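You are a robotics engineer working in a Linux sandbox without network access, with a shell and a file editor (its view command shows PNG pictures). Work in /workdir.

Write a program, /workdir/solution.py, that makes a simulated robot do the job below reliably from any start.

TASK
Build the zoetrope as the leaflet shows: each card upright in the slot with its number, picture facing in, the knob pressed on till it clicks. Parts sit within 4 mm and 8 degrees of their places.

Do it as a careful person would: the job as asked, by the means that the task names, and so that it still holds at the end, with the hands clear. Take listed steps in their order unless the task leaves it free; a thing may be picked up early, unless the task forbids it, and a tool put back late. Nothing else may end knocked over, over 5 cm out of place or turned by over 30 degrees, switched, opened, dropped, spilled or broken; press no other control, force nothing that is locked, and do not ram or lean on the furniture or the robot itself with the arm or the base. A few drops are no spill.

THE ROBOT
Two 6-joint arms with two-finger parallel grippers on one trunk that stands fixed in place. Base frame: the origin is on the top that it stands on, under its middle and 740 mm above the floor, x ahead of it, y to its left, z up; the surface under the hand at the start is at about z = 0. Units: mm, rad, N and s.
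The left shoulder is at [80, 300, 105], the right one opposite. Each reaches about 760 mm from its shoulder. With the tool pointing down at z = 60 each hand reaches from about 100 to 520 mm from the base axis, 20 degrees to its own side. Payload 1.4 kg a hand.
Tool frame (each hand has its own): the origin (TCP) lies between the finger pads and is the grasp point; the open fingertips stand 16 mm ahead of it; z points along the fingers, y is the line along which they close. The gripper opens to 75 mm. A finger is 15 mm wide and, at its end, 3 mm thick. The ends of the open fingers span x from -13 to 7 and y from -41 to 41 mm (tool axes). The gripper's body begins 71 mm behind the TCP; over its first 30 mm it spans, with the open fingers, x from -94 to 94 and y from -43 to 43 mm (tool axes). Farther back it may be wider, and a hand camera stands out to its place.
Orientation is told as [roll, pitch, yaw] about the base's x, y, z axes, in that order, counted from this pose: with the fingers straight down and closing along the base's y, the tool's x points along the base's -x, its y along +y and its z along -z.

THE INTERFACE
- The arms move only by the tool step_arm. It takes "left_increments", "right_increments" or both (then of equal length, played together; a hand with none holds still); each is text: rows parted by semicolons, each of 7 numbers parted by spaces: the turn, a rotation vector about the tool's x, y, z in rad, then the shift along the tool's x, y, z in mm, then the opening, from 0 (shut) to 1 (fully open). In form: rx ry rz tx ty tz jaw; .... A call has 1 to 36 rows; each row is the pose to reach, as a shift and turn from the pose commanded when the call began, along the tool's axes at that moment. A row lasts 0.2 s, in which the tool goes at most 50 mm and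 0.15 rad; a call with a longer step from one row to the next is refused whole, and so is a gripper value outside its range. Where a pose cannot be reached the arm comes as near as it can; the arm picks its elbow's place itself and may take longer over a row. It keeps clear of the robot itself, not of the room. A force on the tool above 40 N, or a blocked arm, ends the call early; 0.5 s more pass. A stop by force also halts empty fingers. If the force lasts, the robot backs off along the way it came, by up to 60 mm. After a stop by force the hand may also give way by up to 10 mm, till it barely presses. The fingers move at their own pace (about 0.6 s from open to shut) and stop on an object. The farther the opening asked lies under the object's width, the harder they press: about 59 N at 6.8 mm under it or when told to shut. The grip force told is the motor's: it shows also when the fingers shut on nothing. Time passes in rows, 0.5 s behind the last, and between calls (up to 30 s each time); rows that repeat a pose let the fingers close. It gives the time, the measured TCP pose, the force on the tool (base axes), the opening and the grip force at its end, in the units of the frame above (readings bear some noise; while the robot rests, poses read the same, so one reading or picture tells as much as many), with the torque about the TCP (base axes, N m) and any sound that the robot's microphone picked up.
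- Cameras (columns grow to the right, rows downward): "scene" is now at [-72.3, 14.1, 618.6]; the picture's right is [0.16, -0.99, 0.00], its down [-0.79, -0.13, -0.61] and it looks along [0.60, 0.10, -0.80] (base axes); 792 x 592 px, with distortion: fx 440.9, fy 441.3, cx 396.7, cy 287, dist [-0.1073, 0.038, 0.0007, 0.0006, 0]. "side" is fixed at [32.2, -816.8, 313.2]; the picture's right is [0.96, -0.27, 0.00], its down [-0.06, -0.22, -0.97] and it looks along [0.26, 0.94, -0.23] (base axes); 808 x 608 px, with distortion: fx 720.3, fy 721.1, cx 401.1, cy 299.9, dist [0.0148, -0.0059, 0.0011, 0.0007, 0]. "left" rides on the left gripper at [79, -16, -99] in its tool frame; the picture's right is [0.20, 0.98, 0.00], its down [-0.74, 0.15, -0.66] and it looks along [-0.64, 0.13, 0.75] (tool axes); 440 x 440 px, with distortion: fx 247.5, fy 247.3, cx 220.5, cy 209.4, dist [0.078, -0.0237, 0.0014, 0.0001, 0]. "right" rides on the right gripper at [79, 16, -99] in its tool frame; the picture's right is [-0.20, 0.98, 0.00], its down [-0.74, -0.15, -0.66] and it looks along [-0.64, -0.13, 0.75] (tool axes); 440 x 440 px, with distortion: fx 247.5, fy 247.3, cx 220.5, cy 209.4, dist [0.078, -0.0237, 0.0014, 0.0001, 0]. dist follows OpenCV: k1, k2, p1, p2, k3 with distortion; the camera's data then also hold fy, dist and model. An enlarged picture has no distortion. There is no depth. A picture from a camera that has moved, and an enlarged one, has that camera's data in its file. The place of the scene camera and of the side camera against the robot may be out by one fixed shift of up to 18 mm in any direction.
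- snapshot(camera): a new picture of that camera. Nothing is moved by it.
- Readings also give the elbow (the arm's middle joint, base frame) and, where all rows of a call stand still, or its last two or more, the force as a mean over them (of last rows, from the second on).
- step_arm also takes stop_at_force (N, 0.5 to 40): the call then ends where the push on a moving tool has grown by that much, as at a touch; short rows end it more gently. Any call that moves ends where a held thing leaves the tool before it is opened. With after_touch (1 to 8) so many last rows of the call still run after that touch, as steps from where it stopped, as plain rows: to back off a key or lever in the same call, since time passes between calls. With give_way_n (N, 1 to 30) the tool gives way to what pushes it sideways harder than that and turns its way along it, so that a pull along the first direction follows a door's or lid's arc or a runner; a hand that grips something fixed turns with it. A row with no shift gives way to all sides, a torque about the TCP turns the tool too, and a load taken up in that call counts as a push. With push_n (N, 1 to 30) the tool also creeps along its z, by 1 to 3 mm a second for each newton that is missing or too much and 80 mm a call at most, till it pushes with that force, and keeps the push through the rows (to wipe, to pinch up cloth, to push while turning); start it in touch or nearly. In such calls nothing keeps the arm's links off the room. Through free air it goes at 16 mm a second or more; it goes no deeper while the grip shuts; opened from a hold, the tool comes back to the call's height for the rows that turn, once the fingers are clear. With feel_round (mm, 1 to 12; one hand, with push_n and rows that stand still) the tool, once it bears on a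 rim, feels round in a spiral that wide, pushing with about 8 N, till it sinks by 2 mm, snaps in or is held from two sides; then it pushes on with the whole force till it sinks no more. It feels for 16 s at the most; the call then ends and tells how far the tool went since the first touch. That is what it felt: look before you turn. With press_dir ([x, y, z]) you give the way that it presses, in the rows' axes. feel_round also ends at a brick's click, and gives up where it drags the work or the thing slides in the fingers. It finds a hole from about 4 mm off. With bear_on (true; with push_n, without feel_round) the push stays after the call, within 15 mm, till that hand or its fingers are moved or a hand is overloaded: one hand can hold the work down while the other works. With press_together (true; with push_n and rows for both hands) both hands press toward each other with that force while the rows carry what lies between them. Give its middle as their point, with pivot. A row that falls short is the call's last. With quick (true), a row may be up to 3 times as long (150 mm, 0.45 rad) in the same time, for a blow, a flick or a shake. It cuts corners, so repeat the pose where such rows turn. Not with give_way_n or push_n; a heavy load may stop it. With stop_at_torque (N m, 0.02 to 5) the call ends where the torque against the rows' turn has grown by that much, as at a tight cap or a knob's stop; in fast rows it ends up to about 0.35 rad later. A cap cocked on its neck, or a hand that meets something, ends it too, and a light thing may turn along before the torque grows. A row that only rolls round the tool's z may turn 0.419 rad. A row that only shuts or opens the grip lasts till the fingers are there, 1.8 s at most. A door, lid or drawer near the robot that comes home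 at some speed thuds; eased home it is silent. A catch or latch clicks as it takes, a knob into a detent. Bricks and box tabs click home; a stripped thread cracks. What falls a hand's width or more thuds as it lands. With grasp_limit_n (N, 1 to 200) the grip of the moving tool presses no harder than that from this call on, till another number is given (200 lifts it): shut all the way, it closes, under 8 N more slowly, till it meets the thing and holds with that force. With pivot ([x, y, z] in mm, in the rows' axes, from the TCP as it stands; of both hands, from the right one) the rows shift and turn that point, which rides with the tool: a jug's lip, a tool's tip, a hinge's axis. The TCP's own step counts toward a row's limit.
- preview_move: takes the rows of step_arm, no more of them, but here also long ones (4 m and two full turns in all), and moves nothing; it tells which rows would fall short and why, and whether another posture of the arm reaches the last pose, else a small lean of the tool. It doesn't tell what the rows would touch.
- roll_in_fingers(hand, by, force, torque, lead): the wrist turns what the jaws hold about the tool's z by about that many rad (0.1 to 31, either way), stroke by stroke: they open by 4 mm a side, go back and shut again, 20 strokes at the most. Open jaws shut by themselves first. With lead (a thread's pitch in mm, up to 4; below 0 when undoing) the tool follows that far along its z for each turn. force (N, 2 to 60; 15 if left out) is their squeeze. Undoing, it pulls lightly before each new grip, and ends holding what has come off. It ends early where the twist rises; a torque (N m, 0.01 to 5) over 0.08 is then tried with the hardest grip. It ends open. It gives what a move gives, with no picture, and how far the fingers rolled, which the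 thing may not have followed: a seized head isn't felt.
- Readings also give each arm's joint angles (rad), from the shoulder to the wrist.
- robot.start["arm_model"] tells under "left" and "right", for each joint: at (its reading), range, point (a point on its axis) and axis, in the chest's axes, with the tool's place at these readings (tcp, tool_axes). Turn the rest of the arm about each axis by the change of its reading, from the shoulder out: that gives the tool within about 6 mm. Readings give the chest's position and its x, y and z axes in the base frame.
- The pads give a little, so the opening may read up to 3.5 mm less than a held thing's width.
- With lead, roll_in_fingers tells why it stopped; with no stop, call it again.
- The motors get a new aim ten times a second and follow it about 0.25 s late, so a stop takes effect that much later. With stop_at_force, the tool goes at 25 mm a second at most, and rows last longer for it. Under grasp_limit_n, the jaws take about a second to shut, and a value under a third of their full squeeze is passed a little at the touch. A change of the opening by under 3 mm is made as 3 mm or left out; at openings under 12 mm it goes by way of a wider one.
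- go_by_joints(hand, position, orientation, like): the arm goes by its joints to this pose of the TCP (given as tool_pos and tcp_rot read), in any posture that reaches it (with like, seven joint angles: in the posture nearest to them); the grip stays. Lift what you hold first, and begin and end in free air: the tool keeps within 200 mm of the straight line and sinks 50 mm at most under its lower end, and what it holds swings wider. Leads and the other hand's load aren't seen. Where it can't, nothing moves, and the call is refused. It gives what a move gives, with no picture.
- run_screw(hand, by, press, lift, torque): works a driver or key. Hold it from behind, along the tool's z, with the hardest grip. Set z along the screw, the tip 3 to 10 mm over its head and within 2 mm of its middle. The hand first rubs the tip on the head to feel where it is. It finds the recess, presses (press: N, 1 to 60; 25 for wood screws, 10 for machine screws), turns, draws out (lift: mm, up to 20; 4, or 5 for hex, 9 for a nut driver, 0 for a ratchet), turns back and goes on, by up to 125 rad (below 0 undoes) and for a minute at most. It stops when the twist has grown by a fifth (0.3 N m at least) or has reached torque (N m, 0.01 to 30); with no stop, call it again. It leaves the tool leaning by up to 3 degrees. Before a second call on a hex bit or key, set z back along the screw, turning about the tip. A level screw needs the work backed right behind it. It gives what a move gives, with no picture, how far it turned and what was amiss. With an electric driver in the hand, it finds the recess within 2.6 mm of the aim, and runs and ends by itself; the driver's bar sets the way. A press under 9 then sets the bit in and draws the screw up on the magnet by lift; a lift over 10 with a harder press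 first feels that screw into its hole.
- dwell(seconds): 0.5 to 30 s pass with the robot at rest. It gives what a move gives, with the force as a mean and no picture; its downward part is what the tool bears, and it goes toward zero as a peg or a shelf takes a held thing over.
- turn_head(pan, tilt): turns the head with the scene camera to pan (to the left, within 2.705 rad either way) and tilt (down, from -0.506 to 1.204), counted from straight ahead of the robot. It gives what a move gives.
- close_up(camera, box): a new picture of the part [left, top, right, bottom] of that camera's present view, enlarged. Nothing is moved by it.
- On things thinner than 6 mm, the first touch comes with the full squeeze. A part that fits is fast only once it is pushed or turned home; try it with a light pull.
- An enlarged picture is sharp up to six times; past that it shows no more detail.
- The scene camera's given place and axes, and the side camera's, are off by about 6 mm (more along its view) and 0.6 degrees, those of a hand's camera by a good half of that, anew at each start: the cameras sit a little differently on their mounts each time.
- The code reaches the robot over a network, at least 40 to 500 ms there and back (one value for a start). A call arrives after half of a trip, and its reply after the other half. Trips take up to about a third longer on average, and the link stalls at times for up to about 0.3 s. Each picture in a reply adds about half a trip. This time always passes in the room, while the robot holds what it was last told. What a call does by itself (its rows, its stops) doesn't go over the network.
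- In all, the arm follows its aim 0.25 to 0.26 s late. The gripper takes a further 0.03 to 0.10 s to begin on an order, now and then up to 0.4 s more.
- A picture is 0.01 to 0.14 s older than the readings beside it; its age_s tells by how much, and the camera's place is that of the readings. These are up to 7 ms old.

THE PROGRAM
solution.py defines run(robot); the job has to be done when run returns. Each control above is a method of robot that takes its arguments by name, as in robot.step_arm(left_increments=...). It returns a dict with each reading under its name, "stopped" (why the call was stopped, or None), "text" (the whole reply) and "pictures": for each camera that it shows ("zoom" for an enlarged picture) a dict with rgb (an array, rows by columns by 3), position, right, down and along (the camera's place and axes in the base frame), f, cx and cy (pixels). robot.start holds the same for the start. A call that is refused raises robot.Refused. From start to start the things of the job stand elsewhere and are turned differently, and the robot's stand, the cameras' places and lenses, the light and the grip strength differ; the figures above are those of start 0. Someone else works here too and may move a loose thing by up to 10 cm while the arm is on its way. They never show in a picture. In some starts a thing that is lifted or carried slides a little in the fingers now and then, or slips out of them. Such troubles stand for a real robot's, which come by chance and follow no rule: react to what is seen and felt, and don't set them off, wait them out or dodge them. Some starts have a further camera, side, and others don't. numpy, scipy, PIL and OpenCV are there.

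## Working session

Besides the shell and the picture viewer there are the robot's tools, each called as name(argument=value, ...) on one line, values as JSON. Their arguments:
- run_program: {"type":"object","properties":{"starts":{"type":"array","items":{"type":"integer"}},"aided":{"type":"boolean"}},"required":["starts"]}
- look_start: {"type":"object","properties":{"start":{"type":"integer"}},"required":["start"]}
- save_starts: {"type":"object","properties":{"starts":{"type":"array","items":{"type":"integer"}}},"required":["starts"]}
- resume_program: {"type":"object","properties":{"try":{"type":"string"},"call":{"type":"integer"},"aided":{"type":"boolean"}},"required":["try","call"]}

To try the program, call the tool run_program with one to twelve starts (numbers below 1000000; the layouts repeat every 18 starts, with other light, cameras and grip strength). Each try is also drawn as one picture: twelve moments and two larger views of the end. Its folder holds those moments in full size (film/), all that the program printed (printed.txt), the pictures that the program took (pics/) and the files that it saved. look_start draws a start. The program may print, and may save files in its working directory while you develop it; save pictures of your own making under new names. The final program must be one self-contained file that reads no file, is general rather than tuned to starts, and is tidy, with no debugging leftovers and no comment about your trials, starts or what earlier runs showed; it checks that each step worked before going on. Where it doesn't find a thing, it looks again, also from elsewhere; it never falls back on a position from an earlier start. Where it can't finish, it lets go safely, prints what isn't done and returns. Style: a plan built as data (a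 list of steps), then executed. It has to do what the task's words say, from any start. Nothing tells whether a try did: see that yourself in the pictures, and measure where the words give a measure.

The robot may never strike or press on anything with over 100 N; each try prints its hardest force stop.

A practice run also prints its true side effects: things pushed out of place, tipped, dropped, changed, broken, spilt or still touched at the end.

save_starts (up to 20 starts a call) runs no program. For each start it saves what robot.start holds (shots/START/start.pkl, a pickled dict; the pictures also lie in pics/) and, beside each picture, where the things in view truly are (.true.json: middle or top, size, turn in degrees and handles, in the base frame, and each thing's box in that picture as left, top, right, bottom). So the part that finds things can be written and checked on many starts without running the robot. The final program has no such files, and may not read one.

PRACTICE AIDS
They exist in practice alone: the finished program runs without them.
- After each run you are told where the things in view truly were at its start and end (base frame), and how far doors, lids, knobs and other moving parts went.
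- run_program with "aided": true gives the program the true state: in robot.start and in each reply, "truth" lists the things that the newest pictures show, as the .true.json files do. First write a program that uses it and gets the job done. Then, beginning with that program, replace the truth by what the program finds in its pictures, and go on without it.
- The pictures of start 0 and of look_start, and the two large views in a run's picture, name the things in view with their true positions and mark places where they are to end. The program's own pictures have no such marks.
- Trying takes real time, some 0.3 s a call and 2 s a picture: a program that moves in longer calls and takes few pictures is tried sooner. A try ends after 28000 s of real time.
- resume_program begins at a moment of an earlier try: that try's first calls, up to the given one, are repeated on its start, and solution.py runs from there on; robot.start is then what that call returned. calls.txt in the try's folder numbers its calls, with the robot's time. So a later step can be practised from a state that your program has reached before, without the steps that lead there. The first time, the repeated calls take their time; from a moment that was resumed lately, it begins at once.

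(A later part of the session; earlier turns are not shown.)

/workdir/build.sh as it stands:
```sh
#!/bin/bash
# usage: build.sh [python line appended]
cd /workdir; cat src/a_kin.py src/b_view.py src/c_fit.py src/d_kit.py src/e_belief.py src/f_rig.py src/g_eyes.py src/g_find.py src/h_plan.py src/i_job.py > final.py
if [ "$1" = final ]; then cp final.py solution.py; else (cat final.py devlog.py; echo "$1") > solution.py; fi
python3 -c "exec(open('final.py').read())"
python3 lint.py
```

run_program(starts=[80010,80012,80015,80016,80019,80020,80021,80023,80024,80025,80026,80027])

```text
start 80010: the program ran to its end; ended at 708 s after 655 calls; force stops 0; side effects: none; picture: runs/043_start80010/film.png
truly, at the start (base frame, mm): bearing collar middle [144.0, 96.0, 6.0], turned -127.0 degrees; slotted disc middle [237.0, 359.0, 27.0], turned 148.0 degrees; spacer sleeve middle [509.0, 364.0, 26.0], turned 141.0 degrees; picture card middle [260.0, -105.0, 41.0], turned -90.0 degrees; picture card middle [260.0, -177.0, 41.0], turned -90.0 degrees; picture card middle [260.0, -249.0, 41.0], turned -90.0 degrees; picture card middle [260.0, -321.0, 41.0], turned -90.0 degrees; picture card middle [355.0, -105.0, 41.0], turned -90.0 degrees; picture card middle [355.0, -177.0, 41.0], turned -90.0 degrees; picture card middle [355.0, -249.0, 41.0], turned -90.0 degrees; picture card middle [355.0, -321.0, 41.0], turned -90.0 degrees; picture card middle [450.0, -105.0, 41.0], turned -90.0 degrees; picture card middle [450.0, -177.0, 41.0], turned -90.0 degrees; picture card middle [450.0, -249.0, 41.0], turned -90.0 degrees; picture card middle [450.0, -321.0, 41.0], turned -90.0 degrees; top ring middle [435.0, 220.0, 22.0], turned -90.0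 degrees
truly, at the end (base frame, mm): bearing collar middle [360.0, 30.0, 42.0], turned -167.0 degrees; slotted disc middle [360.0, 30.0, 65.0], turned 134.0 degrees; spacer sleeve middle [360.0, 30.0, 98.0], turned 172.0 degrees; picture card middle [409.0, 78.0, 83.0], turned -46.0 degrees; picture card middle [294.0, 14.0, 83.0], turned 104.0 degrees; picture card middle [407.0, -19.0, 83.0], turned -136.0 degrees; picture card middle [313.0, 80.0, 83.0], turned 44.0 degrees; picture card middle [341.0, -35.0, 83.0], turned 164.0 degrees; picture card middle [344.0, 97.0, 83.0], turned 14.0 degrees; picture card middle [426.0, 12.0, 83.0], turned -106.0 degrees; picture card middle [311.0, -17.0, 83.0], turned 134.0 degrees; picture card middle [376.0, -36.0, 83.0], turned -166.0 degrees; picture card middle [294.0, 49.0, 83.0], turned 74.0 degrees; picture card middle [426.0, 47.0, 83.0], turned -76.0 degrees; picture card middle [379.0, 96.0, 83.0], turned -16.0 degrees; top ring middle [360.0, 30.0, 120.0], turned -106.0 degrees

start 80012: the program ran to its end; ended at 927 s after 663 calls; force stops 0; side effects: none; picture: runs/043_start80012/film.png
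truly, at the start (base frame, mm): bearing collar middle [109.0, 139.0, 6.0], turned 141.0 degrees; slotted disc middle [289.0, 490.0, 26.0], turned 124.0 degrees; spacer sleeve middle [457.0, 456.0, 26.0], turned -105.0 degrees; picture card middle [260.0, -55.0, 41.0], turned -90.0 degrees; picture card middle [260.0, -127.0, 41.0], turned -90.0 degrees; picture card middle [260.0, -199.0, 41.0], turned -90.0 degrees; picture card middle [260.0, -271.0, 41.0], turned -90.0 degrees; picture card middle [355.0, -55.0, 41.0], turned -90.0 degrees; picture card middle [355.0, -127.0, 41.0], turned -90.0 degrees; picture card middle [355.0, -199.0, 41.0], turned -90.0 degrees; picture card middle [355.0, -271.0, 41.0], turned -90.0 degrees; picture card middle [450.0, -55.0, 41.0], turned -90.0 degrees; picture card middle [450.0, -127.0, 41.0], turned -90.0 degrees; picture card middle [450.0, -199.0, 41.0], turned -90.0 degrees; picture card middle [450.0, -271.0, 41.0], turned -90.0 degrees; top ring middle [435.0, 270.0, 22.0], turned -90.0 degrees
truly, at the end (base frame, mm): bearing collar middle [360.0, 80.0, 42.0], turned 95.0 degrees; slotted disc middle [360.0, 81.0, 65.0], turned -131.0 degrees; spacer sleeve middle [360.0, 81.0, 98.0], turned 4.0 degrees; picture card middle [309.0, 126.0, 83.0], turned 49.0 degrees; picture card middle [382.0, 16.0, 83.0], turned -161.0 degrees; picture card middle [405.0, 132.0, 83.0], turned -41.0 degrees; picture card middle [315.0, 29.0, 83.0], turned 138.0 degrees; picture card middle [427.0, 67.0, 83.0], turned -101.0 degrees; picture card middle [296.0, 59.0, 83.0], turned 109.0 degrees; picture card middle [374.0, 147.0, 83.0], turned -11.0 degrees; picture card middle [411.0, 35.0, 83.0], turned -131.0 degrees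; picture card middle [425.0, 102.0, 83.0], turned -71.0 degrees; picture card middle [347.0, 14.0, 83.0], turned 169.0 degrees; picture card middle [338.0, 145.0, 83.0], turned 19.0 degrees; picture card middle [294.0, 94.0, 83.0], turned 79.0 degrees; top ring middle [361.0, 80.0, 120.0], turned -131.0 degrees

start 80015: the program ran to its end; ended at 696 s after 566 calls; force stops 0; side effects: none; picture: runs/043_start80015/film.png
truly, at the start (base frame, mm): bearing collar middle [204.0, 230.0, 16.0], turned 178.0 degrees; slotted disc middle [242.0, 418.0, 27.0], turned 13.0 degrees; spacer sleeve middle [498.0, 348.0, 26.0], turned 100.0 degrees; picture card middle [260.0, -105.0, 41.0], turned -90.0 degrees; picture card middle [260.0, -177.0, 41.0], turned -90.0 degrees; picture card middle [260.0, -249.0, 41.0], turned -90.0 degrees; picture card middle [260.0, -321.0, 41.0], turned -90.0 degrees; picture card middle [355.0, -105.0, 41.0], turned -90.0 degrees; picture card middle [355.0, -177.0, 41.0], turned -90.0 degrees; picture card middle [355.0, -249.0, 41.0], turned -90.0 degrees; picture card middle [355.0, -321.0, 41.0], turned -90.0 degrees; picture card middle [450.0, -105.0, 41.0], turned -90.0 degrees; picture card middle [450.0, -177.0, 41.0], turned -90.0 degrees; picture card middle [450.0, -249.0, 41.0], turned -90.0 degrees; picture card middle [450.0, -321.0, 41.0], turned -90.0 degrees; top ring middle [435.0, 220.0, 22.0], turned -90.0 degrees
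truly, at the end (base frame, mm): bearing collar middle [360.0, 30.0, 42.0], turned 135.0 degrees; slotted disc middle [360.0, 30.0, 65.0], turned 131.0 degrees; spacer sleeve middle [360.0, 30.0, 98.0], turned -86.0 degrees; picture card middle [412.0, 74.0, 83.0], turned -49.0 degrees; picture card middle [294.0, 17.0, 83.0], turned 101.0 degrees; picture card middle [404.0, -22.0, 83.0], turned -139.0 degrees; picture card middle [316.0, 82.0, 83.0], turned 41.0 degrees; picture card middle [338.0, -34.0, 83.0], turned 161.0 degrees; picture card middle [348.0, 97.0, 83.0], turned 11.0 degrees; picture card middle [424.0, 7.0, 83.0], turned -109.0 degrees; picture card middle [309.0, -15.0, 83.0], turned 131.0 degrees; picture card middle [373.0, -37.0, 83.0], turned -169.0 degrees; picture card middle [296.0, 53.0, 83.0], turned 71.0 degrees; picture card middle [427.0, 42.0, 83.0], turned -79.0 degrees; picture card middle [383.0, 94.0, 83.0], turned -19.0 degrees; top ring middle [360.0, 30.0, 120.0], turned -110.0 degrees

start 80016: the program ran to its end; ended at 1058 s after 629 calls; force stops 0; side effects: none; picture: runs/043_start80016/film.png
truly, at the start (base frame, mm): bearing collar middle [110.0, -97.0, 6.0], turned -166.0 degrees; slotted disc middle [217.0, 152.0, 27.0], turned 130.0 degrees; spacer sleeve middle [432.0, 189.0, 26.0], turned 111.0 degrees; picture card middle [260.0, -305.0, 41.0], turned -90.0 degrees; picture card middle [260.0, -377.0, 41.0], turned -90.0 degrees; picture card middle [260.0, -449.0, 41.0], turned -90.0 degrees; picture card middle [260.0, -521.0, 41.0], turned -90.0 degrees; picture card middle [355.0, -305.0, 41.0], turned -90.0 degrees; picture card middle [355.0, -377.0, 41.0], turned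 -90.0 degrees; picture card middle [355.0, -449.0, 41.0], turned -90.0 degrees; picture card middle [355.0, -521.0, 41.0], turned -90.0 degrees; picture card middle [450.0, -305.0, 41.0], turned -90.0 degrees; picture card middle [450.0, -377.0, 41.0], turned -90.0 degrees; picture card middle [450.0, -449.0, 41.0], turned -90.0 degrees; picture card middle [450.0, -521.0, 41.0], turned -90.0 degrees; top ring middle [435.0, 20.0, 22.0], turned -90.0 degrees
truly, at the end (base frame, mm): bearing collar middle [360.0, -170.0, 42.0], turned 164.0 degrees; slotted disc middle [360.0, -170.0, 65.0], turned 106.0 degrees; spacer sleeve middle [360.0, -170.0, 98.0], turned 103.0 degrees; picture card middle [425.0, -151.0, 83.0], turned -74.0 degrees; picture card middle [294.0, -154.0, 83.0], turned 76.0 degrees; picture card middle [379.0, -235.0, 83.0], turned -164.0 degrees; picture card middle [341.0, -104.0, 83.0], turned 16.0 degrees; picture card middle [313.0, -219.0, 83.0], turned 137.0 degrees; picture card middle [376.0, -104.0, 83.0], turned -14.0 degrees; picture card middle [409.0, -217.0, 83.0], turned -134.0 degrees; picture card middle [295.0, -189.0, 83.0], turned 106.0 degrees; picture card middle [344.0, -236.0, 83.0], turned 166.0 degrees; picture card middle [311.0, -123.0, 83.0], turned 46.0 degrees; picture card middle [426.0, -186.0, 83.0], turned -104.0 degrees; picture card middle [407.0, -121.0, 83.0], turned -44.0 degrees; top ring middle [360.0, -170.0, 120.0], turned -134.0 degrees

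start 80019: the program ran to its end; ended at 969 s after 654 calls; force stops 0; side effects: none; picture: runs/043_start80019/film.png
truly, at the start (base frame, mm): bearing collar middle [225.0, 249.0, 16.0], turned 12.0 degrees; slotted disc middle [344.0, 443.0, 26.0], turned -93.0 degrees; spacer sleeve middle [456.0, 323.0, 26.0], turned 98.0 degrees; picture card middle [260.0, -105.0, 41.0], turned -90.0 degrees; picture card middle [260.0, -177.0, 41.0], turned -90.0 degrees; picture card middle [260.0, -249.0, 41.0], turned -90.0 degrees; picture card middle [260.0, -321.0, 41.0], turned -90.0 degrees; picture card middle [355.0, -105.0, 41.0], turned -90.0 degrees; picture card middle [355.0, -177.0, 41.0], turned -90.0 degrees; picture card middle [355.0, -249.0, 41.0], turned -90.0 degrees; picture card middle [355.0, -321.0, 41.0], turned -90.0 degrees; picture card middle [450.0, -105.0, 41.0], turned -90.0 degrees; picture card middle [450.0, -177.0, 41.0], turned -90.0 degrees; picture card middle [450.0, -249.0, 41.0], turned -90.0 degrees; picture card middle [450.0, -321.0, 41.0], turned -90.0 degrees; top ring middle [435.0, 220.0, 22.0], turned -90.0 degrees
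truly, at the end (base frame, mm): bearing collar middle [360.0, 30.0, 42.0], turned 39.0 degrees; slotted disc middle [360.0, 30.0, 65.0], turned 136.0 degrees; spacer sleeve middle [360.0, 30.0, 98.0], turned 25.0 degrees; picture card middle [407.0, 79.0, 83.0], turned -44.0 degrees; picture card middle [294.0, 12.0, 83.0], turned 106.0 degrees; picture card middle [409.0, -17.0, 83.0], turned -134.0 degrees; picture card middle [311.0, 78.0, 83.0], turned 46.0 degrees; picture card middle [343.0, -36.0, 83.0], turned 166.0 degrees; picture card middle [341.0, 95.0, 83.0], turned 16.0 degrees; picture card middle [426.0, 14.0, 83.0], turned -104.0 degrees; picture card middle [312.0, -19.0, 83.0], turned 136.0 degrees; picture card middle [378.0, -34.0, 83.0], turned -164.0 degrees; picture card middle [294.0, 47.0, 83.0], turned 76.0 degrees; picture card middle [425.0, 49.0, 83.0], turned -74.0 degrees; picture card middle [376.0, 96.0, 83.0], turned -14.0 degrees; top ring middle [360.0, 30.0, 120.0], turned -104.0 degrees
put the collar on the spindle: the collar is not where it was

start 80020: the program ran to its end; ended at 121 s after 109 calls; force stops 0; side effects: none; picture: runs/043_start80020/film.png
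truly, at the start (base frame, mm): slotted disc middle [216.0, 593.0, 27.0], turned -53.0 degrees; spacer sleeve middle [493.0, 554.0, 26.0], turned -36.0 degrees; picture card middle [260.0, 95.0, 41.0], turned -90.0 degrees; picture card middle [260.0, 23.0, 41.0], turned -90.0 degrees; picture card middle [260.0, -49.0, 41.0], turned -90.0 degrees; picture card middle [260.0, -121.0, 41.0], turned -90.0 degrees; picture card middle [355.0, 95.0, 41.0], turned -90.0 degrees; picture card middle [355.0, 23.0, 41.0], turned -90.0 degrees; picture card middle [355.0, -49.0, 41.0], turned -90.0 degrees; picture card middle [355.0, -121.0, 41.0], turned -90.0 degrees; picture card middle [450.0, 95.0, 41.0], turned -90.0 degrees; picture card middle [450.0, 23.0, 41.0], turned -90.0 degrees; picture card middle [450.0, -49.0, 41.0], turned -90.0 degrees; picture card middle [450.0, -121.0, 41.0], turned -90.0 degrees; top ring middle [435.0, 420.0, 22.0], turned -90.0 degrees; thrust washer middle [250.0, 340.0, 21.0], turned -90.0 degrees
truly, at the end (base frame, mm): slotted disc middle [216.0, 593.0, 27.0], turned -53.0 degrees; spacer sleeve middle [493.0, 554.0, 26.0], turned -36.0 degrees; picture card middle [260.0, 95.0, 41.0], turned -90.0 degrees; picture card middle [260.0, 23.0, 41.0], turned -90.0 degrees; picture card middle [260.0, -49.0, 41.0], turned -90.0 degrees; picture card middle [260.0, -121.0, 41.0], turned -90.0 degrees; picture card middle [355.0, 95.0, 41.0], turned -90.0 degrees; picture card middle [355.0, 23.0, 41.0], turned -90.0 degrees; picture card middle [355.0, -49.0, 41.0], turned -90.0 degrees; picture card middle [355.0, -121.0, 41.0], turned -90.0 degrees; picture card middle [450.0, 95.0, 41.0], turned -90.0 degrees; picture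 card middle [450.0, 23.0, 41.0], turned -90.0 degrees; picture card middle [450.0, -49.0, 41.0], turned -90.0 degrees; picture card middle [450.0, -121.0, 41.0], turned -90.0 degrees; top ring middle [435.0, 420.0, 22.0], turned -90.0 degrees; thrust washer middle [250.0, 340.0, 21.0], turned -90.0 degrees
look at the stand with each hand: there is no room for a hand to look from
look at the stand with each hand: there is no room for a hand to look from
look at the stand with each hand: there is no room for a hand to look from
look at the stand with each hand: there is no room for a hand to look from
look at the stand with each hand: there is no room for a hand to look from
look at the stand with each hand: there is no room for a hand to look from
look at the stand with each hand: there is no room for a hand to look from
look at the stand with each hand: there is no room for a hand to look from
Not done: look at the stand with each hand; put the collar on the spindle; put the disc on the spindle; put the sleeve on the spindle; stand card 1 in its slot; stand card 2 in its slot; stand card 3 in its slot; stand card 4 in its slot; stand card 5 in its slot; stand card 6 in its slot; stand card 7 in its slot; stand card 8 in its slot; stand card 9 in its slot; stand card 10 in its slot; stand card 11 in its slot; stand card 12 in its slot; see that all the cards stand upright in their slots; put the ring over the cards; put the washer on the spindle; press the knob on till it clicks; check the finished zoetrope

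start 80021: the program ran to its end; ended at 939 s after 645 calls; force stops 0; side effects: none; picture: runs/043_start80021/film.png
truly, at the start (base frame, mm): bearing collar middle [216.0, 221.0, 16.0], turned 16.0 degrees; slotted disc middle [261.0, 432.0, 27.0], turned -144.0 degrees; spacer sleeve middle [550.0, 387.0, 9.0], turned 96.0 degrees; picture card middle [260.0, -105.0, 41.0], turned -90.0 degrees; picture card middle [260.0, -177.0, 41.0], turned -90.0 degrees; picture card middle [260.0, -249.0, 41.0], turned -90.0 degrees; picture card middle [260.0, -321.0, 41.0], turned -90.0 degrees; picture card middle [355.0, -105.0, 41.0], turned -90.0 degrees; picture card middle [355.0, -177.0, 41.0], turned -90.0 degrees; picture card middle [355.0, -249.0, 41.0], turned -90.0 degrees; picture card middle [355.0, -321.0, 41.0], turned -90.0 degrees; picture card middle [450.0, -105.0, 41.0], turned -90.0 degrees; picture card middle [450.0, -177.0, 41.0], turned -90.0 degrees; picture card middle [450.0, -249.0, 41.0], turned -90.0 degrees; picture card middle [450.0, -321.0, 41.0], turned -90.0 degrees; top ring middle [435.0, 220.0, 22.0], turned -90.0 degrees
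truly, at the end (base frame, mm): bearing collar middle [360.0, 31.0, 42.0], turned 1.0 degrees; slotted disc middle [360.0, 31.0, 65.0], turned 123.0 degrees; spacer sleeve middle [360.0, 30.0, 98.0], turned 78.0 degrees; picture card middle [417.0, 68.0, 83.0], turned -57.0 degrees; picture card middle [292.0, 27.0, 83.0], turned 93.0 degrees; picture card middle [397.0, -26.0, 83.0], turned -147.0 degrees; picture card middle [323.0, 88.0, 83.0], turned 33.0 degrees; picture card middle [329.0, -30.0, 83.0], turned 153.0 degrees; picture card middle [356.0, 99.0, 83.0], turned 3.0 degrees; picture card middle [421.0, 0.0, 83.0], turned -117.0 degrees; picture card middle [303.0, -6.0, 83.0], turned 123.0 degrees; picture card middle [364.0, -37.0, 83.0], turned -177.0 degrees; picture card middle [299.0, 61.0, 83.0], turned 63.0 degrees; picture card middle [428.0, 35.0, 83.0], turned -87.0 degrees; picture card middle [391.0, 91.0, 83.0], turned -27.0 degrees; top ring middle [360.0, 30.0, 120.0], turned -117.0 degrees
put the disc on the spindle: the left arm stopped: stopped in row 5 (left hand): the held thing left the tool; the commanded pose is now the measured one
put the sleeve on the spindle: the sleeve slid past the spindle

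start 80023: the program ran to its end; ended at 727 s after 598 calls; force stops 0; side effects: none; picture: runs/043_start80023/film.png
truly, at the start (base frame, mm): bearing collar middle [35.0, 153.0, 6.0], turned -59.0 degrees; slotted disc middle [231.0, 365.0, 27.0], turned 63.0 degrees; spacer sleeve middle [403.0, 302.0, 26.0], turned 20.0 degrees; picture card middle [210.0, -155.0, 41.0], turned -90.0 degrees; picture card middle [210.0, -227.0, 41.0], turned -90.0 degrees; picture card middle [210.0, -299.0, 41.0], turned -90.0 degrees; picture card middle [210.0, -371.0, 41.0], turned -90.0 degrees; picture card middle [305.0, -155.0, 41.0], turned -90.0 degrees; picture card middle [305.0, -227.0, 41.0], turned -90.0 degrees; picture card middle [305.0, -299.0, 41.0], turned -90.0 degrees; picture card middle [305.0, -371.0, 41.0], turned -90.0 degrees; picture card middle [400.0, -155.0, 41.0], turned -90.0 degrees; picture card middle [400.0, -227.0, 41.0], turned -90.0 degrees; picture card middle [400.0, -299.0, 41.0], turned -90.0 degrees; picture card middle [400.0, -371.0, 41.0], turned -90.0 degrees; top ring middle [385.0, 170.0, 22.0], turned -90.0 degrees
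truly, at the end (base frame, mm): slotted disc middle [310.0, -20.0, 65.0], turned 120.0 degrees; spacer sleeve middle [310.0, -20.0, 98.0], turned 124.0 degrees; picture card middle [369.0, 14.0, 83.0], turned -60.0 degrees; picture card middle [242.0, -19.0, 83.0], turned 90.0 degrees; picture card middle [344.0, -79.0, 83.0], turned -150.0 degrees; picture card middle [277.0, 40.0, 83.0], turned 30.0 degrees; picture card middle [276.0, -78.0, 83.0], turned 150.0 degrees; picture card middle [311.0, 48.0, 83.0], turned 0.0 degrees; picture card middle [369.0, -54.0, 83.0], turned -120.0 degrees; picture card middle [251.0, -53.0, 83.0], turned 120.0 degrees; picture card middle [310.0, -88.0, 83.0], turned 180.0 degrees; picture card middle [252.0, 15.0, 83.0], turned 60.0 degrees; picture card middle [378.0, -20.0, 83.0], turned -90.0 degrees; picture card middle [344.0, 39.0, 83.0], turned -30.0 degrees; top ring middle [310.0, -20.0, 120.0], turned -121.0 degrees; thrust washer middle [310.0, -20.0, 136.0], turned -103.0 degrees
put the collar on the spindle: the right arm stopped: out of reach

start 80024: the program ran to its end; ended at 979 s after 602 calls; force stops 0; side effects: none; picture: runs/043_start80024/film.png
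truly, at the start (base frame, mm): bearing collar middle [239.0, 237.0, 16.0], turned -25.0 degrees; slotted disc middle [278.0, 433.0, 27.0], turned 117.0 degrees; spacer sleeve middle [546.0, 359.0, 9.0], turned -86.0 degrees; picture card middle [260.0, -105.0, 41.0], turned -90.0 degrees; picture card middle [260.0, -177.0, 41.0], turned -90.0 degrees; picture card middle [260.0, -249.0, 41.0], turned -90.0 degrees; picture card middle [260.0, -321.0, 41.0], turned -90.0 degrees; picture card middle [355.0, -105.0, 41.0], turned -90.0 degrees; picture card middle [355.0, -177.0, 41.0], turned -90.0 degrees; picture card middle [355.0, -249.0, 41.0], turned -90.0 degrees; picture card middle [355.0, -321.0, 41.0], turned -90.0 degrees; picture card middle [450.0, -105.0, 41.0], turned -90.0 degrees; picture card middle [450.0, -177.0, 41.0], turned -90.0 degrees; picture card middle [450.0, -249.0, 41.0], turned -90.0 degrees; picture card middle [450.0, -321.0, 41.0], turned -90.0 degrees; top ring middle [385.0, 210.0, 22.0], turned 78.0 degrees
truly, at the end (base frame, mm): bearing collar middle [360.0, 30.0, 42.0], turned -53.0 degrees; slotted disc middle [360.0, 31.0, 65.0], turned 124.0 degrees; spacer sleeve middle [360.0, 31.0, 98.0], turned -84.0 degrees; picture card middle [416.0, 69.0, 83.0], turned -56.0 degrees; picture card middle [292.0, 26.0, 83.0], turned 94.0 degrees; picture card middle [398.0, -25.0, 83.0], turned -146.0 degrees; picture card middle [322.0, 87.0, 83.0], turned 34.0 degrees; picture card middle [331.0, -31.0, 83.0], turned 154.0 degrees; picture card middle [355.0, 99.0, 83.0], turned 4.0 degrees; picture card middle [421.0, 1.0, 83.0], turned -116.0 degrees; picture card middle [304.0, -7.0, 83.0], turned 125.0 degrees;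 picture card middle [365.0, -37.0, 83.0], turned -175.0 degrees; picture card middle [299.0, 60.0, 83.0], turned 64.0 degrees; picture card middle [428.0, 36.0, 83.0], turned -86.0 degrees; picture card middle [389.0, 92.0, 83.0], turned -25.0 degrees; top ring middle [360.0, 30.0, 120.0], turned 4.0 degrees

start 80025: the program ran to its end; ended at 906 s after 587 calls; force stops 0; side effects: none; picture: runs/043_start80025/film.png
truly, at the start (base frame, mm): bearing collar middle [175.0, 138.0, 6.0], turned 46.0 degrees; slotted disc middle [255.0, 425.0, 27.0], turned 103.0 degrees; spacer sleeve middle [404.0, 368.0, 26.0], turned -40.0 degrees; picture card middle [260.0, -105.0, 41.0], turned -90.0 degrees; picture card middle [260.0, -177.0, 41.0], turned -90.0 degrees; picture card middle [260.0, -249.0, 41.0], turned -90.0 degrees; picture card middle [260.0, -321.0, 41.0], turned -90.0 degrees; picture card middle [355.0, -105.0, 41.0], turned -90.0 degrees; picture card middle [355.0, -177.0, 41.0], turned -90.0 degrees; picture card middle [355.0, -249.0, 41.0], turned -90.0 degrees; picture card middle [355.0, -321.0, 41.0], turned -90.0 degrees; picture card middle [450.0, -105.0, 41.0], turned -90.0 degrees; picture card middle [450.0, -177.0, 41.0], turned -90.0 degrees; picture card middle [450.0, -249.0, 41.0], turned -90.0 degrees; picture card middle [450.0, -321.0, 41.0], turned -90.0 degrees; top ring middle [435.0, 220.0, 22.0], turned -90.0 degrees
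truly, at the end (base frame, mm): bearing collar middle [360.0, 30.0, 42.0], turned 33.0 degrees; slotted disc middle [360.0, 30.0, 65.0], turned 133.0 degrees; spacer sleeve middle [360.0, 30.0, 98.0], turned 32.0 degrees; picture card middle [409.0, 77.0, 83.0], turned -47.0 degrees; picture card middle [293.0, 15.0, 83.0], turned 103.0 degrees; picture card middle [406.0, -19.0, 83.0], turned -137.0 degrees; picture card middle [313.0, 80.0, 83.0], turned 43.0 degrees; picture card middle [340.0, -35.0, 83.0], turned 163.0 degrees; picture card middle [344.0, 97.0, 83.0], turned 13.0 degrees; picture card middle [425.0, 11.0, 83.0], turned -107.0 degrees; picture card middle [310.0, -16.0, 83.0], turned 133.0 degrees; picture card middle [375.0, -36.0, 83.0], turned -167.0 degrees; picture card middle [295.0, 50.0, 83.0], turned 73.0 degrees; picture card middle [426.0, 46.0, 83.0], turned -77.0 degrees; picture card middle [379.0, 95.0, 83.0], turned -17.0 degrees; top ring middle [360.0, 30.0, 120.0], turned -107.0 degrees

start 80026: the program ran to its end; ended at 711 s after 617 calls; force stops 0; side effects: none; picture: runs/043_start80026/film.png
truly, at the start (base frame, mm): bearing collar middle [120.0, 112.0, 6.0], turned -113.0 degrees; slotted disc middle [298.0, 408.0, 27.0], turned -172.0 degrees; spacer sleeve middle [489.0, 369.0, 26.0], turned -54.0 degrees; picture card middle [260.0, -105.0, 41.0], turned -90.0 degrees; picture card middle [260.0, -177.0, 41.0], turned -90.0 degrees; picture card middle [260.0, -249.0, 41.0], turned -90.0 degrees; picture card middle [260.0, -321.0, 41.0], turned -90.0 degrees; picture card middle [355.0, -105.0, 41.0], turned -90.0 degrees; picture card middle [355.0, -177.0, 41.0], turned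 -90.0 degrees; picture card middle [355.0, -249.0, 41.0], turned -90.0 degrees; picture card middle [355.0, -321.0, 41.0], turned -90.0 degrees; picture card middle [450.0, -105.0, 41.0], turned -90.0 degrees; picture card middle [450.0, -177.0, 41.0], turned -90.0 degrees; picture card middle [450.0, -249.0, 41.0], turned -90.0 degrees; picture card middle [450.0, -321.0, 41.0], turned -90.0 degrees; top ring middle [435.0, 220.0, 22.0], turned -90.0 degrees
truly, at the end (base frame, mm): bearing collar middle [360.0, 30.0, 42.0], turned -159.0 degrees; slotted disc middle [361.0, 30.0, 65.0], turned 117.0 degrees; spacer sleeve middle [360.0, 30.0, 98.0], turned -90.0 degrees; picture card middle [421.0, 61.0, 83.0], turned -63.0 degrees; picture card middle [293.0, 34.0, 83.0], turned 87.0 degrees; picture card middle [391.0, -31.0, 83.0], turned -153.0 degrees; picture card middle [330.0, 91.0, 83.0], turned 27.0 degrees; picture card middle [323.0, -26.0, 83.0], turned 146.0 degrees; picture card middle [365.0, 98.0, 83.0], turned -3.0 degrees; picture card middle [417.0, -7.0, 83.0], turned -123.0 degrees; picture card middle [300.0, 0.0, 83.0], turned 117.0 degrees; picture card middle [357.0, -38.0, 83.0], turned 176.0 degrees; picture card middle [304.0, 68.0, 83.0], turned 57.0 degrees; picture card middle [429.0, 26.0, 83.0], turned -93.0 degrees; picture card middle [398.0, 87.0, 83.0], turned -33.0 degrees; top ring middle [360.0, 30.0, 120.0], turned -123.0 degrees

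start 80027: the program ran to its end; ended at 1374 s after 762 calls; force stops 0; side effects: none; picture: runs/043_start80027/film.png
truly, at the start (base frame, mm): bearing collar middle [203.0, 70.0, 16.0], turned 95.0 degrees; slotted disc middle [348.0, 341.0, 26.0], turned -15.0 degrees; spacer sleeve middle [503.0, 236.0, 26.0], turned -41.0 degrees; picture card middle [260.0, -205.0, 41.0], turned -90.0 degrees; picture card middle [260.0, -277.0, 41.0], turned -90.0 degrees; picture card middle [260.0, -349.0, 41.0], turned -90.0 degrees; picture card middle [260.0, -421.0, 41.0], turned -90.0 degrees; picture card middle [355.0, -205.0, 41.0], turned -90.0 degrees; picture card middle [355.0, -277.0, 41.0], turned -90.0 degrees; picture card middle [355.0, -349.0, 41.0], turned -90.0 degrees; picture card middle [355.0, -421.0, 41.0], turned -90.0 degrees; picture card middle [450.0, -205.0, 41.0], turned -90.0 degrees; picture card middle [450.0, -277.0, 41.0], turned -90.0 degrees; picture card middle [450.0, -349.0, 41.0], turned -90.0 degrees; picture card middle [450.0, -421.0, 41.0], turned -90.0 degrees; top ring middle [363.0, 111.0, 22.0], turned 85.0 degrees
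truly, at the end (base frame, mm): bearing collar middle [360.0, -69.0, 42.0], turned 54.0 degrees; slotted disc middle [360.0, -69.0, 65.0], turned 127.0 degrees; spacer sleeve middle [360.0, -69.0, 98.0], turned 133.0 degrees; picture card middle [413.0, -30.0, 83.0], turned -53.0 degrees; picture card middle [293.0, -77.0, 83.0], turned 97.0 degrees; picture card middle [401.0, -123.0, 83.0], turned -143.0 degrees; picture card middle [319.0, -15.0, 83.0], turned 37.0 degrees; picture card middle [334.0, -132.0, 83.0], turned 157.0 degrees; picture card middle [352.0, -2.0, 83.0], turned 7.0 degrees; picture card middle [423.0, -95.0, 83.0], turned -113.0 degrees; picture card middle [306.0, -110.0, 83.0], turned 127.0 degrees; picture card middle [369.0, -137.0, 83.0], turned -173.0 degrees; picture card middle [297.0, -42.0, 83.0], turned 67.0 degrees; picture card middle [428.0, -61.0, 83.0], turned -83.0 degrees; picture card middle [387.0, -7.0, 83.0], turned -23.0 degrees; top ring middle [360.0, -69.0, 120.0], turned 7.0 degrees
stand card 7 in its slot: the left arm stopped: stopped in row 30 (left hand): the held thing left the tool; the commanded pose is now the measured one
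put the ring over the cards: the fingers don't get round the ring that way
```

```bash
cd /workdir; cp solution.py bak/solution_043.py; ./build.sh "LAST=4"; grep -n "def strain" -A22 src/h_plan.py; grep -n "def watch_from" -A32 src/h_plan.py; tail -14 runs/043_start80020/calls.txt | tr '\n' ';'
```

```text
unused: [] lines 2712 longest 152
132:    def strain(self, side, T, width, cloud):
133-        """How awkward a pose is for a hand; infinite where it can't be taken."""
134-        q = self.belief.joints_for(side, T)
135-        if joint_margin(q) < 0.05 or q[2] < 0.6:
136-            return math.inf
137-        bodies = self.arm_bodies(side, q, width)[:4]
138-        rooms = (gap(bodies, cloud, 20) - 1, self.own_room(side, q, width) / 4, self.headroom(bodies[1:]) / 3 - 2)
139-        if min(rooms) <= 0 or self.headroom(bodies[:1]) < -1.2:
140-            return math.inf
141-        posture = 0.15 / joint_margin(q) + 0.3 / (q[2] - 0.5) + 0.6 * q[4] ** 2 + 0.3 * q[5] ** 2
142-        return posture + sum(3 / room for room in rooms) + 0.5 * max(0.7 - self.headroom(bodies[:1], 5), 0)
143-
144-    def rater(self, but=()):
145-        """A function for the strain of a grasp with its part at a pose and on the way down to it; it remembers its answers."""
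146-        cloud, known = self.obstacles(("board", *but)), {}
147-
148-        def rate(grasp, pose, rise):
149-            T = pose @ grasp.tool
150-            key = (grasp.side, rise, (T[:3].round(2) + 0.0).tobytes())
151-            if key not in known:
152-                known[key] = self.strain(grasp.side, raised(T, rise), grasp.opening, cloud)
153-                if known[key] < math.inf:
154-                    known[key] += self.strain(grasp.side, T, grasp.opening, cloud)
299:    def watch_from(self, side, point, busy):
300-        """Puts a hand where its camera sees a point from beside the other hand, and is clear of its `busy` poses."""
301-        worker = other(side)
302-        postures = [q for q in (self.belief.joints_for(worker, T) for T in busy) if q is not None]
303-        postures += [(a + b) / 2 for a, b in zip(postures, postures[1:])]
304-        arm = points_of(body for q in (None, *postures) for body in self.arm_bodies(worker, q))
305-        cloud, mount = self.obstacles(["board"]), self.belief.place[side + " camera"]
306-        own_view = bearing(point - apply(busy[-1], self.belief.place[worker + " camera"][:3, 3]))
307-
308-        def cost(T):
309-            strain, sight = self.strain(side, T, FULL_OPENING, cloud), point - apply(T, mount[:3, 3])
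310-            if strain == math.inf or not 0.95 < unit(sight) @ (T @ mount)[:3, 2]:
311-                return math.inf
312-            apart = gap(self.arm_bodies(side, self.belief.joints_for(side, T))[:4], arm, 100)
313-            angle = abs(wrap(bearing(sight) - own_view, math.pi))
314-            return strain / 2 + (100 / max(apart, 1)) ** 2 + 2 * (angle - 1.15) ** 2 + norm(sight) / 200 - 2 * unit(sight)[2]
315-
316-        best = min((T for _, T in self.viewpoints([side], point, (-0.6, -0.3, 0, 0.3, 0.6), (0.35, 0.55), (290, 350, 420))), key=cost)
317-        if cost(best) > 14:
318-            self.park(side)
319-        elif cost(self.at(side)) > cost(best) + 0.8 or math.dist(self.at(side + " camera")[:3, 3], point) < 260:
320-            self.travel(side, best, FULL_OPENING)
96 100.9 s close_up;97 101.4 s close_up;98 101.8 s close_up;99 106.8 s step_arm;100 107.1 s snapshot;101 109.1 s step_arm;102 109.4 s snapshot;103 111.3 s step_arm;104 111.6 s snapshot;105 113.6 s step_arm;106 113.8 s snapshot;107 115.8 s step_arm;108 116.1 s snapshot;109 121.1 s step_arm;
```

run_program(starts=[80020])

```text
start 80020: the program ran to its end; ended at 127 s after 109 calls; force stops 0; side effects: none; picture: runs/044_start80020/film.png
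truly, at the start (base frame, mm): slotted disc middle [216.0, 593.0, 27.0], turned -53.0 degrees; spacer sleeve middle [493.0, 554.0, 26.0], turned -36.0 degrees; picture card middle [260.0, 95.0, 41.0], turned -90.0 degrees; picture card middle [260.0, 23.0, 41.0], turned -90.0 degrees; picture card middle [260.0, -49.0, 41.0], turned -90.0 degrees; picture card middle [260.0, -121.0, 41.0], turned -90.0 degrees; picture card middle [355.0, 95.0, 41.0], turned -90.0 degrees; picture card middle [355.0, 23.0, 41.0], turned -90.0 degrees; picture card middle [355.0, -49.0, 41.0], turned -90.0 degrees; picture card middle [355.0, -121.0, 41.0], turned -90.0 degrees; picture card middle [450.0, 95.0, 41.0], turned -90.0 degrees; picture card middle [450.0, 23.0, 41.0], turned -90.0 degrees; picture card middle [450.0, -49.0, 41.0], turned -90.0 degrees; picture card middle [450.0, -121.0, 41.0], turned -90.0 degrees; top ring middle [435.0, 420.0, 22.0], turned -90.0 degrees; thrust washer middle [250.0, 340.0, 21.0], turned -90.0 degrees
truly, at the end (base frame, mm): slotted disc middle [216.0, 593.0, 27.0], turned -53.0 degrees; spacer sleeve middle [493.0, 554.0, 26.0], turned -36.0 degrees; picture card middle [260.0, 95.0, 41.0], turned -90.0 degrees; picture card middle [260.0, 23.0, 41.0], turned -90.0 degrees; picture card middle [260.0, -49.0, 41.0], turned -90.0 degrees; picture card middle [260.0, -121.0, 41.0], turned -90.0 degrees; picture card middle [355.0, 95.0, 41.0], turned -90.0 degrees; picture card middle [355.0, 23.0, 41.0], turned -90.0 degrees; picture card middle [355.0, -49.0, 41.0], turned -90.0 degrees; picture card middle [355.0, -121.0, 41.0], turned -90.0 degrees; picture card middle [450.0, 95.0, 41.0], turned -90.0 degrees; picture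 card middle [450.0, 23.0, 41.0], turned -90.0 degrees; picture card middle [450.0, -49.0, 41.0], turned -90.0 degrees; picture card middle [450.0, -121.0, 41.0], turned -90.0 degrees; top ring middle [435.0, 420.0, 22.0], turned -90.0 degrees; thrust washer middle [250.0, 340.0, 21.0], turned -90.0 degrees
```

```bash
cd /workdir && ls runs/044_start80020 && grep FOUND runs/044_start80020/log.txt | head -40; cat runs/044_start80020/printed.txt | head -30; cat off.py
```

```text
calls.txt
dbg
film
film.png
log.txt
pics
printed.txt
solution.py
state_0.pkl
state_1.pkl
state_2.pkl
state_3.pkl
state_4.pkl
 16 FOUND card 3 [451.1  33.7  40.4] tilt 0 yaw -0
 17 FOUND card 8 [451.6 -38.4  40.4] tilt 0 yaw 0
 18 FOUND card 6 [ 452.1 -110.9   40.4] tilt 0 yaw 0
 19 FOUND card 5 [356.2  33.2  40.4] tilt 0 yaw 0
 20 FOUND card 1 [ 356.9 -111.5   40.4] tilt 0 yaw 0
 21 FOUND card 9 [356.7 -39.2  40.4] tilt 0 yaw 0
 22 FOUND card 11 [451.7 105.5  40.4] tilt 0 yaw 0
 23 FOUND card 12 [356.1 105.3  40.4] tilt 0 yaw -0
 24 FOUND card 2 [261.2  32.8  40.4] tilt 0 yaw 0
 25 FOUND card 4 [ 261.9 -112.3   40.4] tilt 0 yaw 0
 26 FOUND card 10 [261.5 -39.8  40.4] tilt 0 yaw 0
 27 FOUND card 7 [260.9 104.9  40.4] tilt 0 yaw -0
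 38 FOUND disc [217.2 595.5  26.4] tilt 0 yaw -50
 42 FOUND ring [431.3 431.2  21.5] tilt 0 yaw -90
 57 FOUND collar [144.8 416.    5.7] tilt 0 yaw 0
 61 FOUND sleeve [499.  557.2  26.1] tilt 0 yaw 0
 69 FOUND knob [151.2 348.1  12.1] tilt 180 yaw -0
 72 FOUND washer [258.8 343.9  14.7] tilt 0 yaw -0
# offline harness: exec final.py + helpers to rebuild a Builder from a dbg pickle
import os, sys, pickle, time, glob, json
exec(open('/workdir/final.py').read())
np.set_printoptions(precision=1, suppress=True, linewidth=220)
def shape_named(n):
    return PARTS[n].shape if n in PARTS else dict(board=BOARD, holder=HOLDER, peg=PEG, leaflet=LEAFLET).get(n.split()[0])
def show(T): return '%s r%s' % (T[:3, 3], np.degrees(rotvec(T[:3, :3])))
def from_state(st):
    s = Builder.__new__(Builder); s.belief = Belief(); s.arms = {k: Arm(k) for k in SIDES}; s.at = s.belief.at
    vars(s.belief).update(st['belief']); vars(s).update(st.get('rest', {}))
    for k, a in st['arms'].items(): vars(s.arms[k]).update(a)
    s.belief.shape = {n: shape_named(n) for n in st['shapes'] if shape_named(n)}
    s.spare_room = 4; s.variation = cycle((0, 0.13))
    return s
def load(run, n):
    pic, cam, st = pickle.load(open('/workdir/runs/%s/dbg/%03d.pkl' % (run, n), 'rb'))
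    pic = dict(pic, rgb=cv2.imdecode(pic['rgb'], 1))
    return from_state(st), View(pic, cam)
def draw(s, view, name, M, shape=None, img=None, col=(0, 255, 0)):
    shape = shape or s.belief.shape[name]
    img = view.rgb[..., ::-1].copy() if img is None else img
    e = shape.outline(inv(M)[:3, 3]); uv = image_edges(view, M, *e[:3])[1][s.visibility(view.camera, name, shape)(M, e[0])]
    for p in uv[view.shows(uv)]: cv2.circle(img, tuple(np.round(p * 8).astype(int)), 6, col, -1, cv2.LINE_AA, 3)
    return img
def sheet(imgs, cols, w, out):
    imgs = [cv2.resize(i, (w, int(w * i.shape[0] / i.shape[1])), interpolation=cv2.INTER_AREA) for i in imgs]
    h = max(i.shape[0] for i in imgs); rows = -(-len(imgs) // cols); S = np.zeros((rows * h, cols * w, 3), np.uint8)
    for k, i in enumerate(imgs): S[k // cols * h:k // cols * h + i.shape[0], k % cols * w:k % cols * w + w] = i
    cv2.imwrite(out, S)
```

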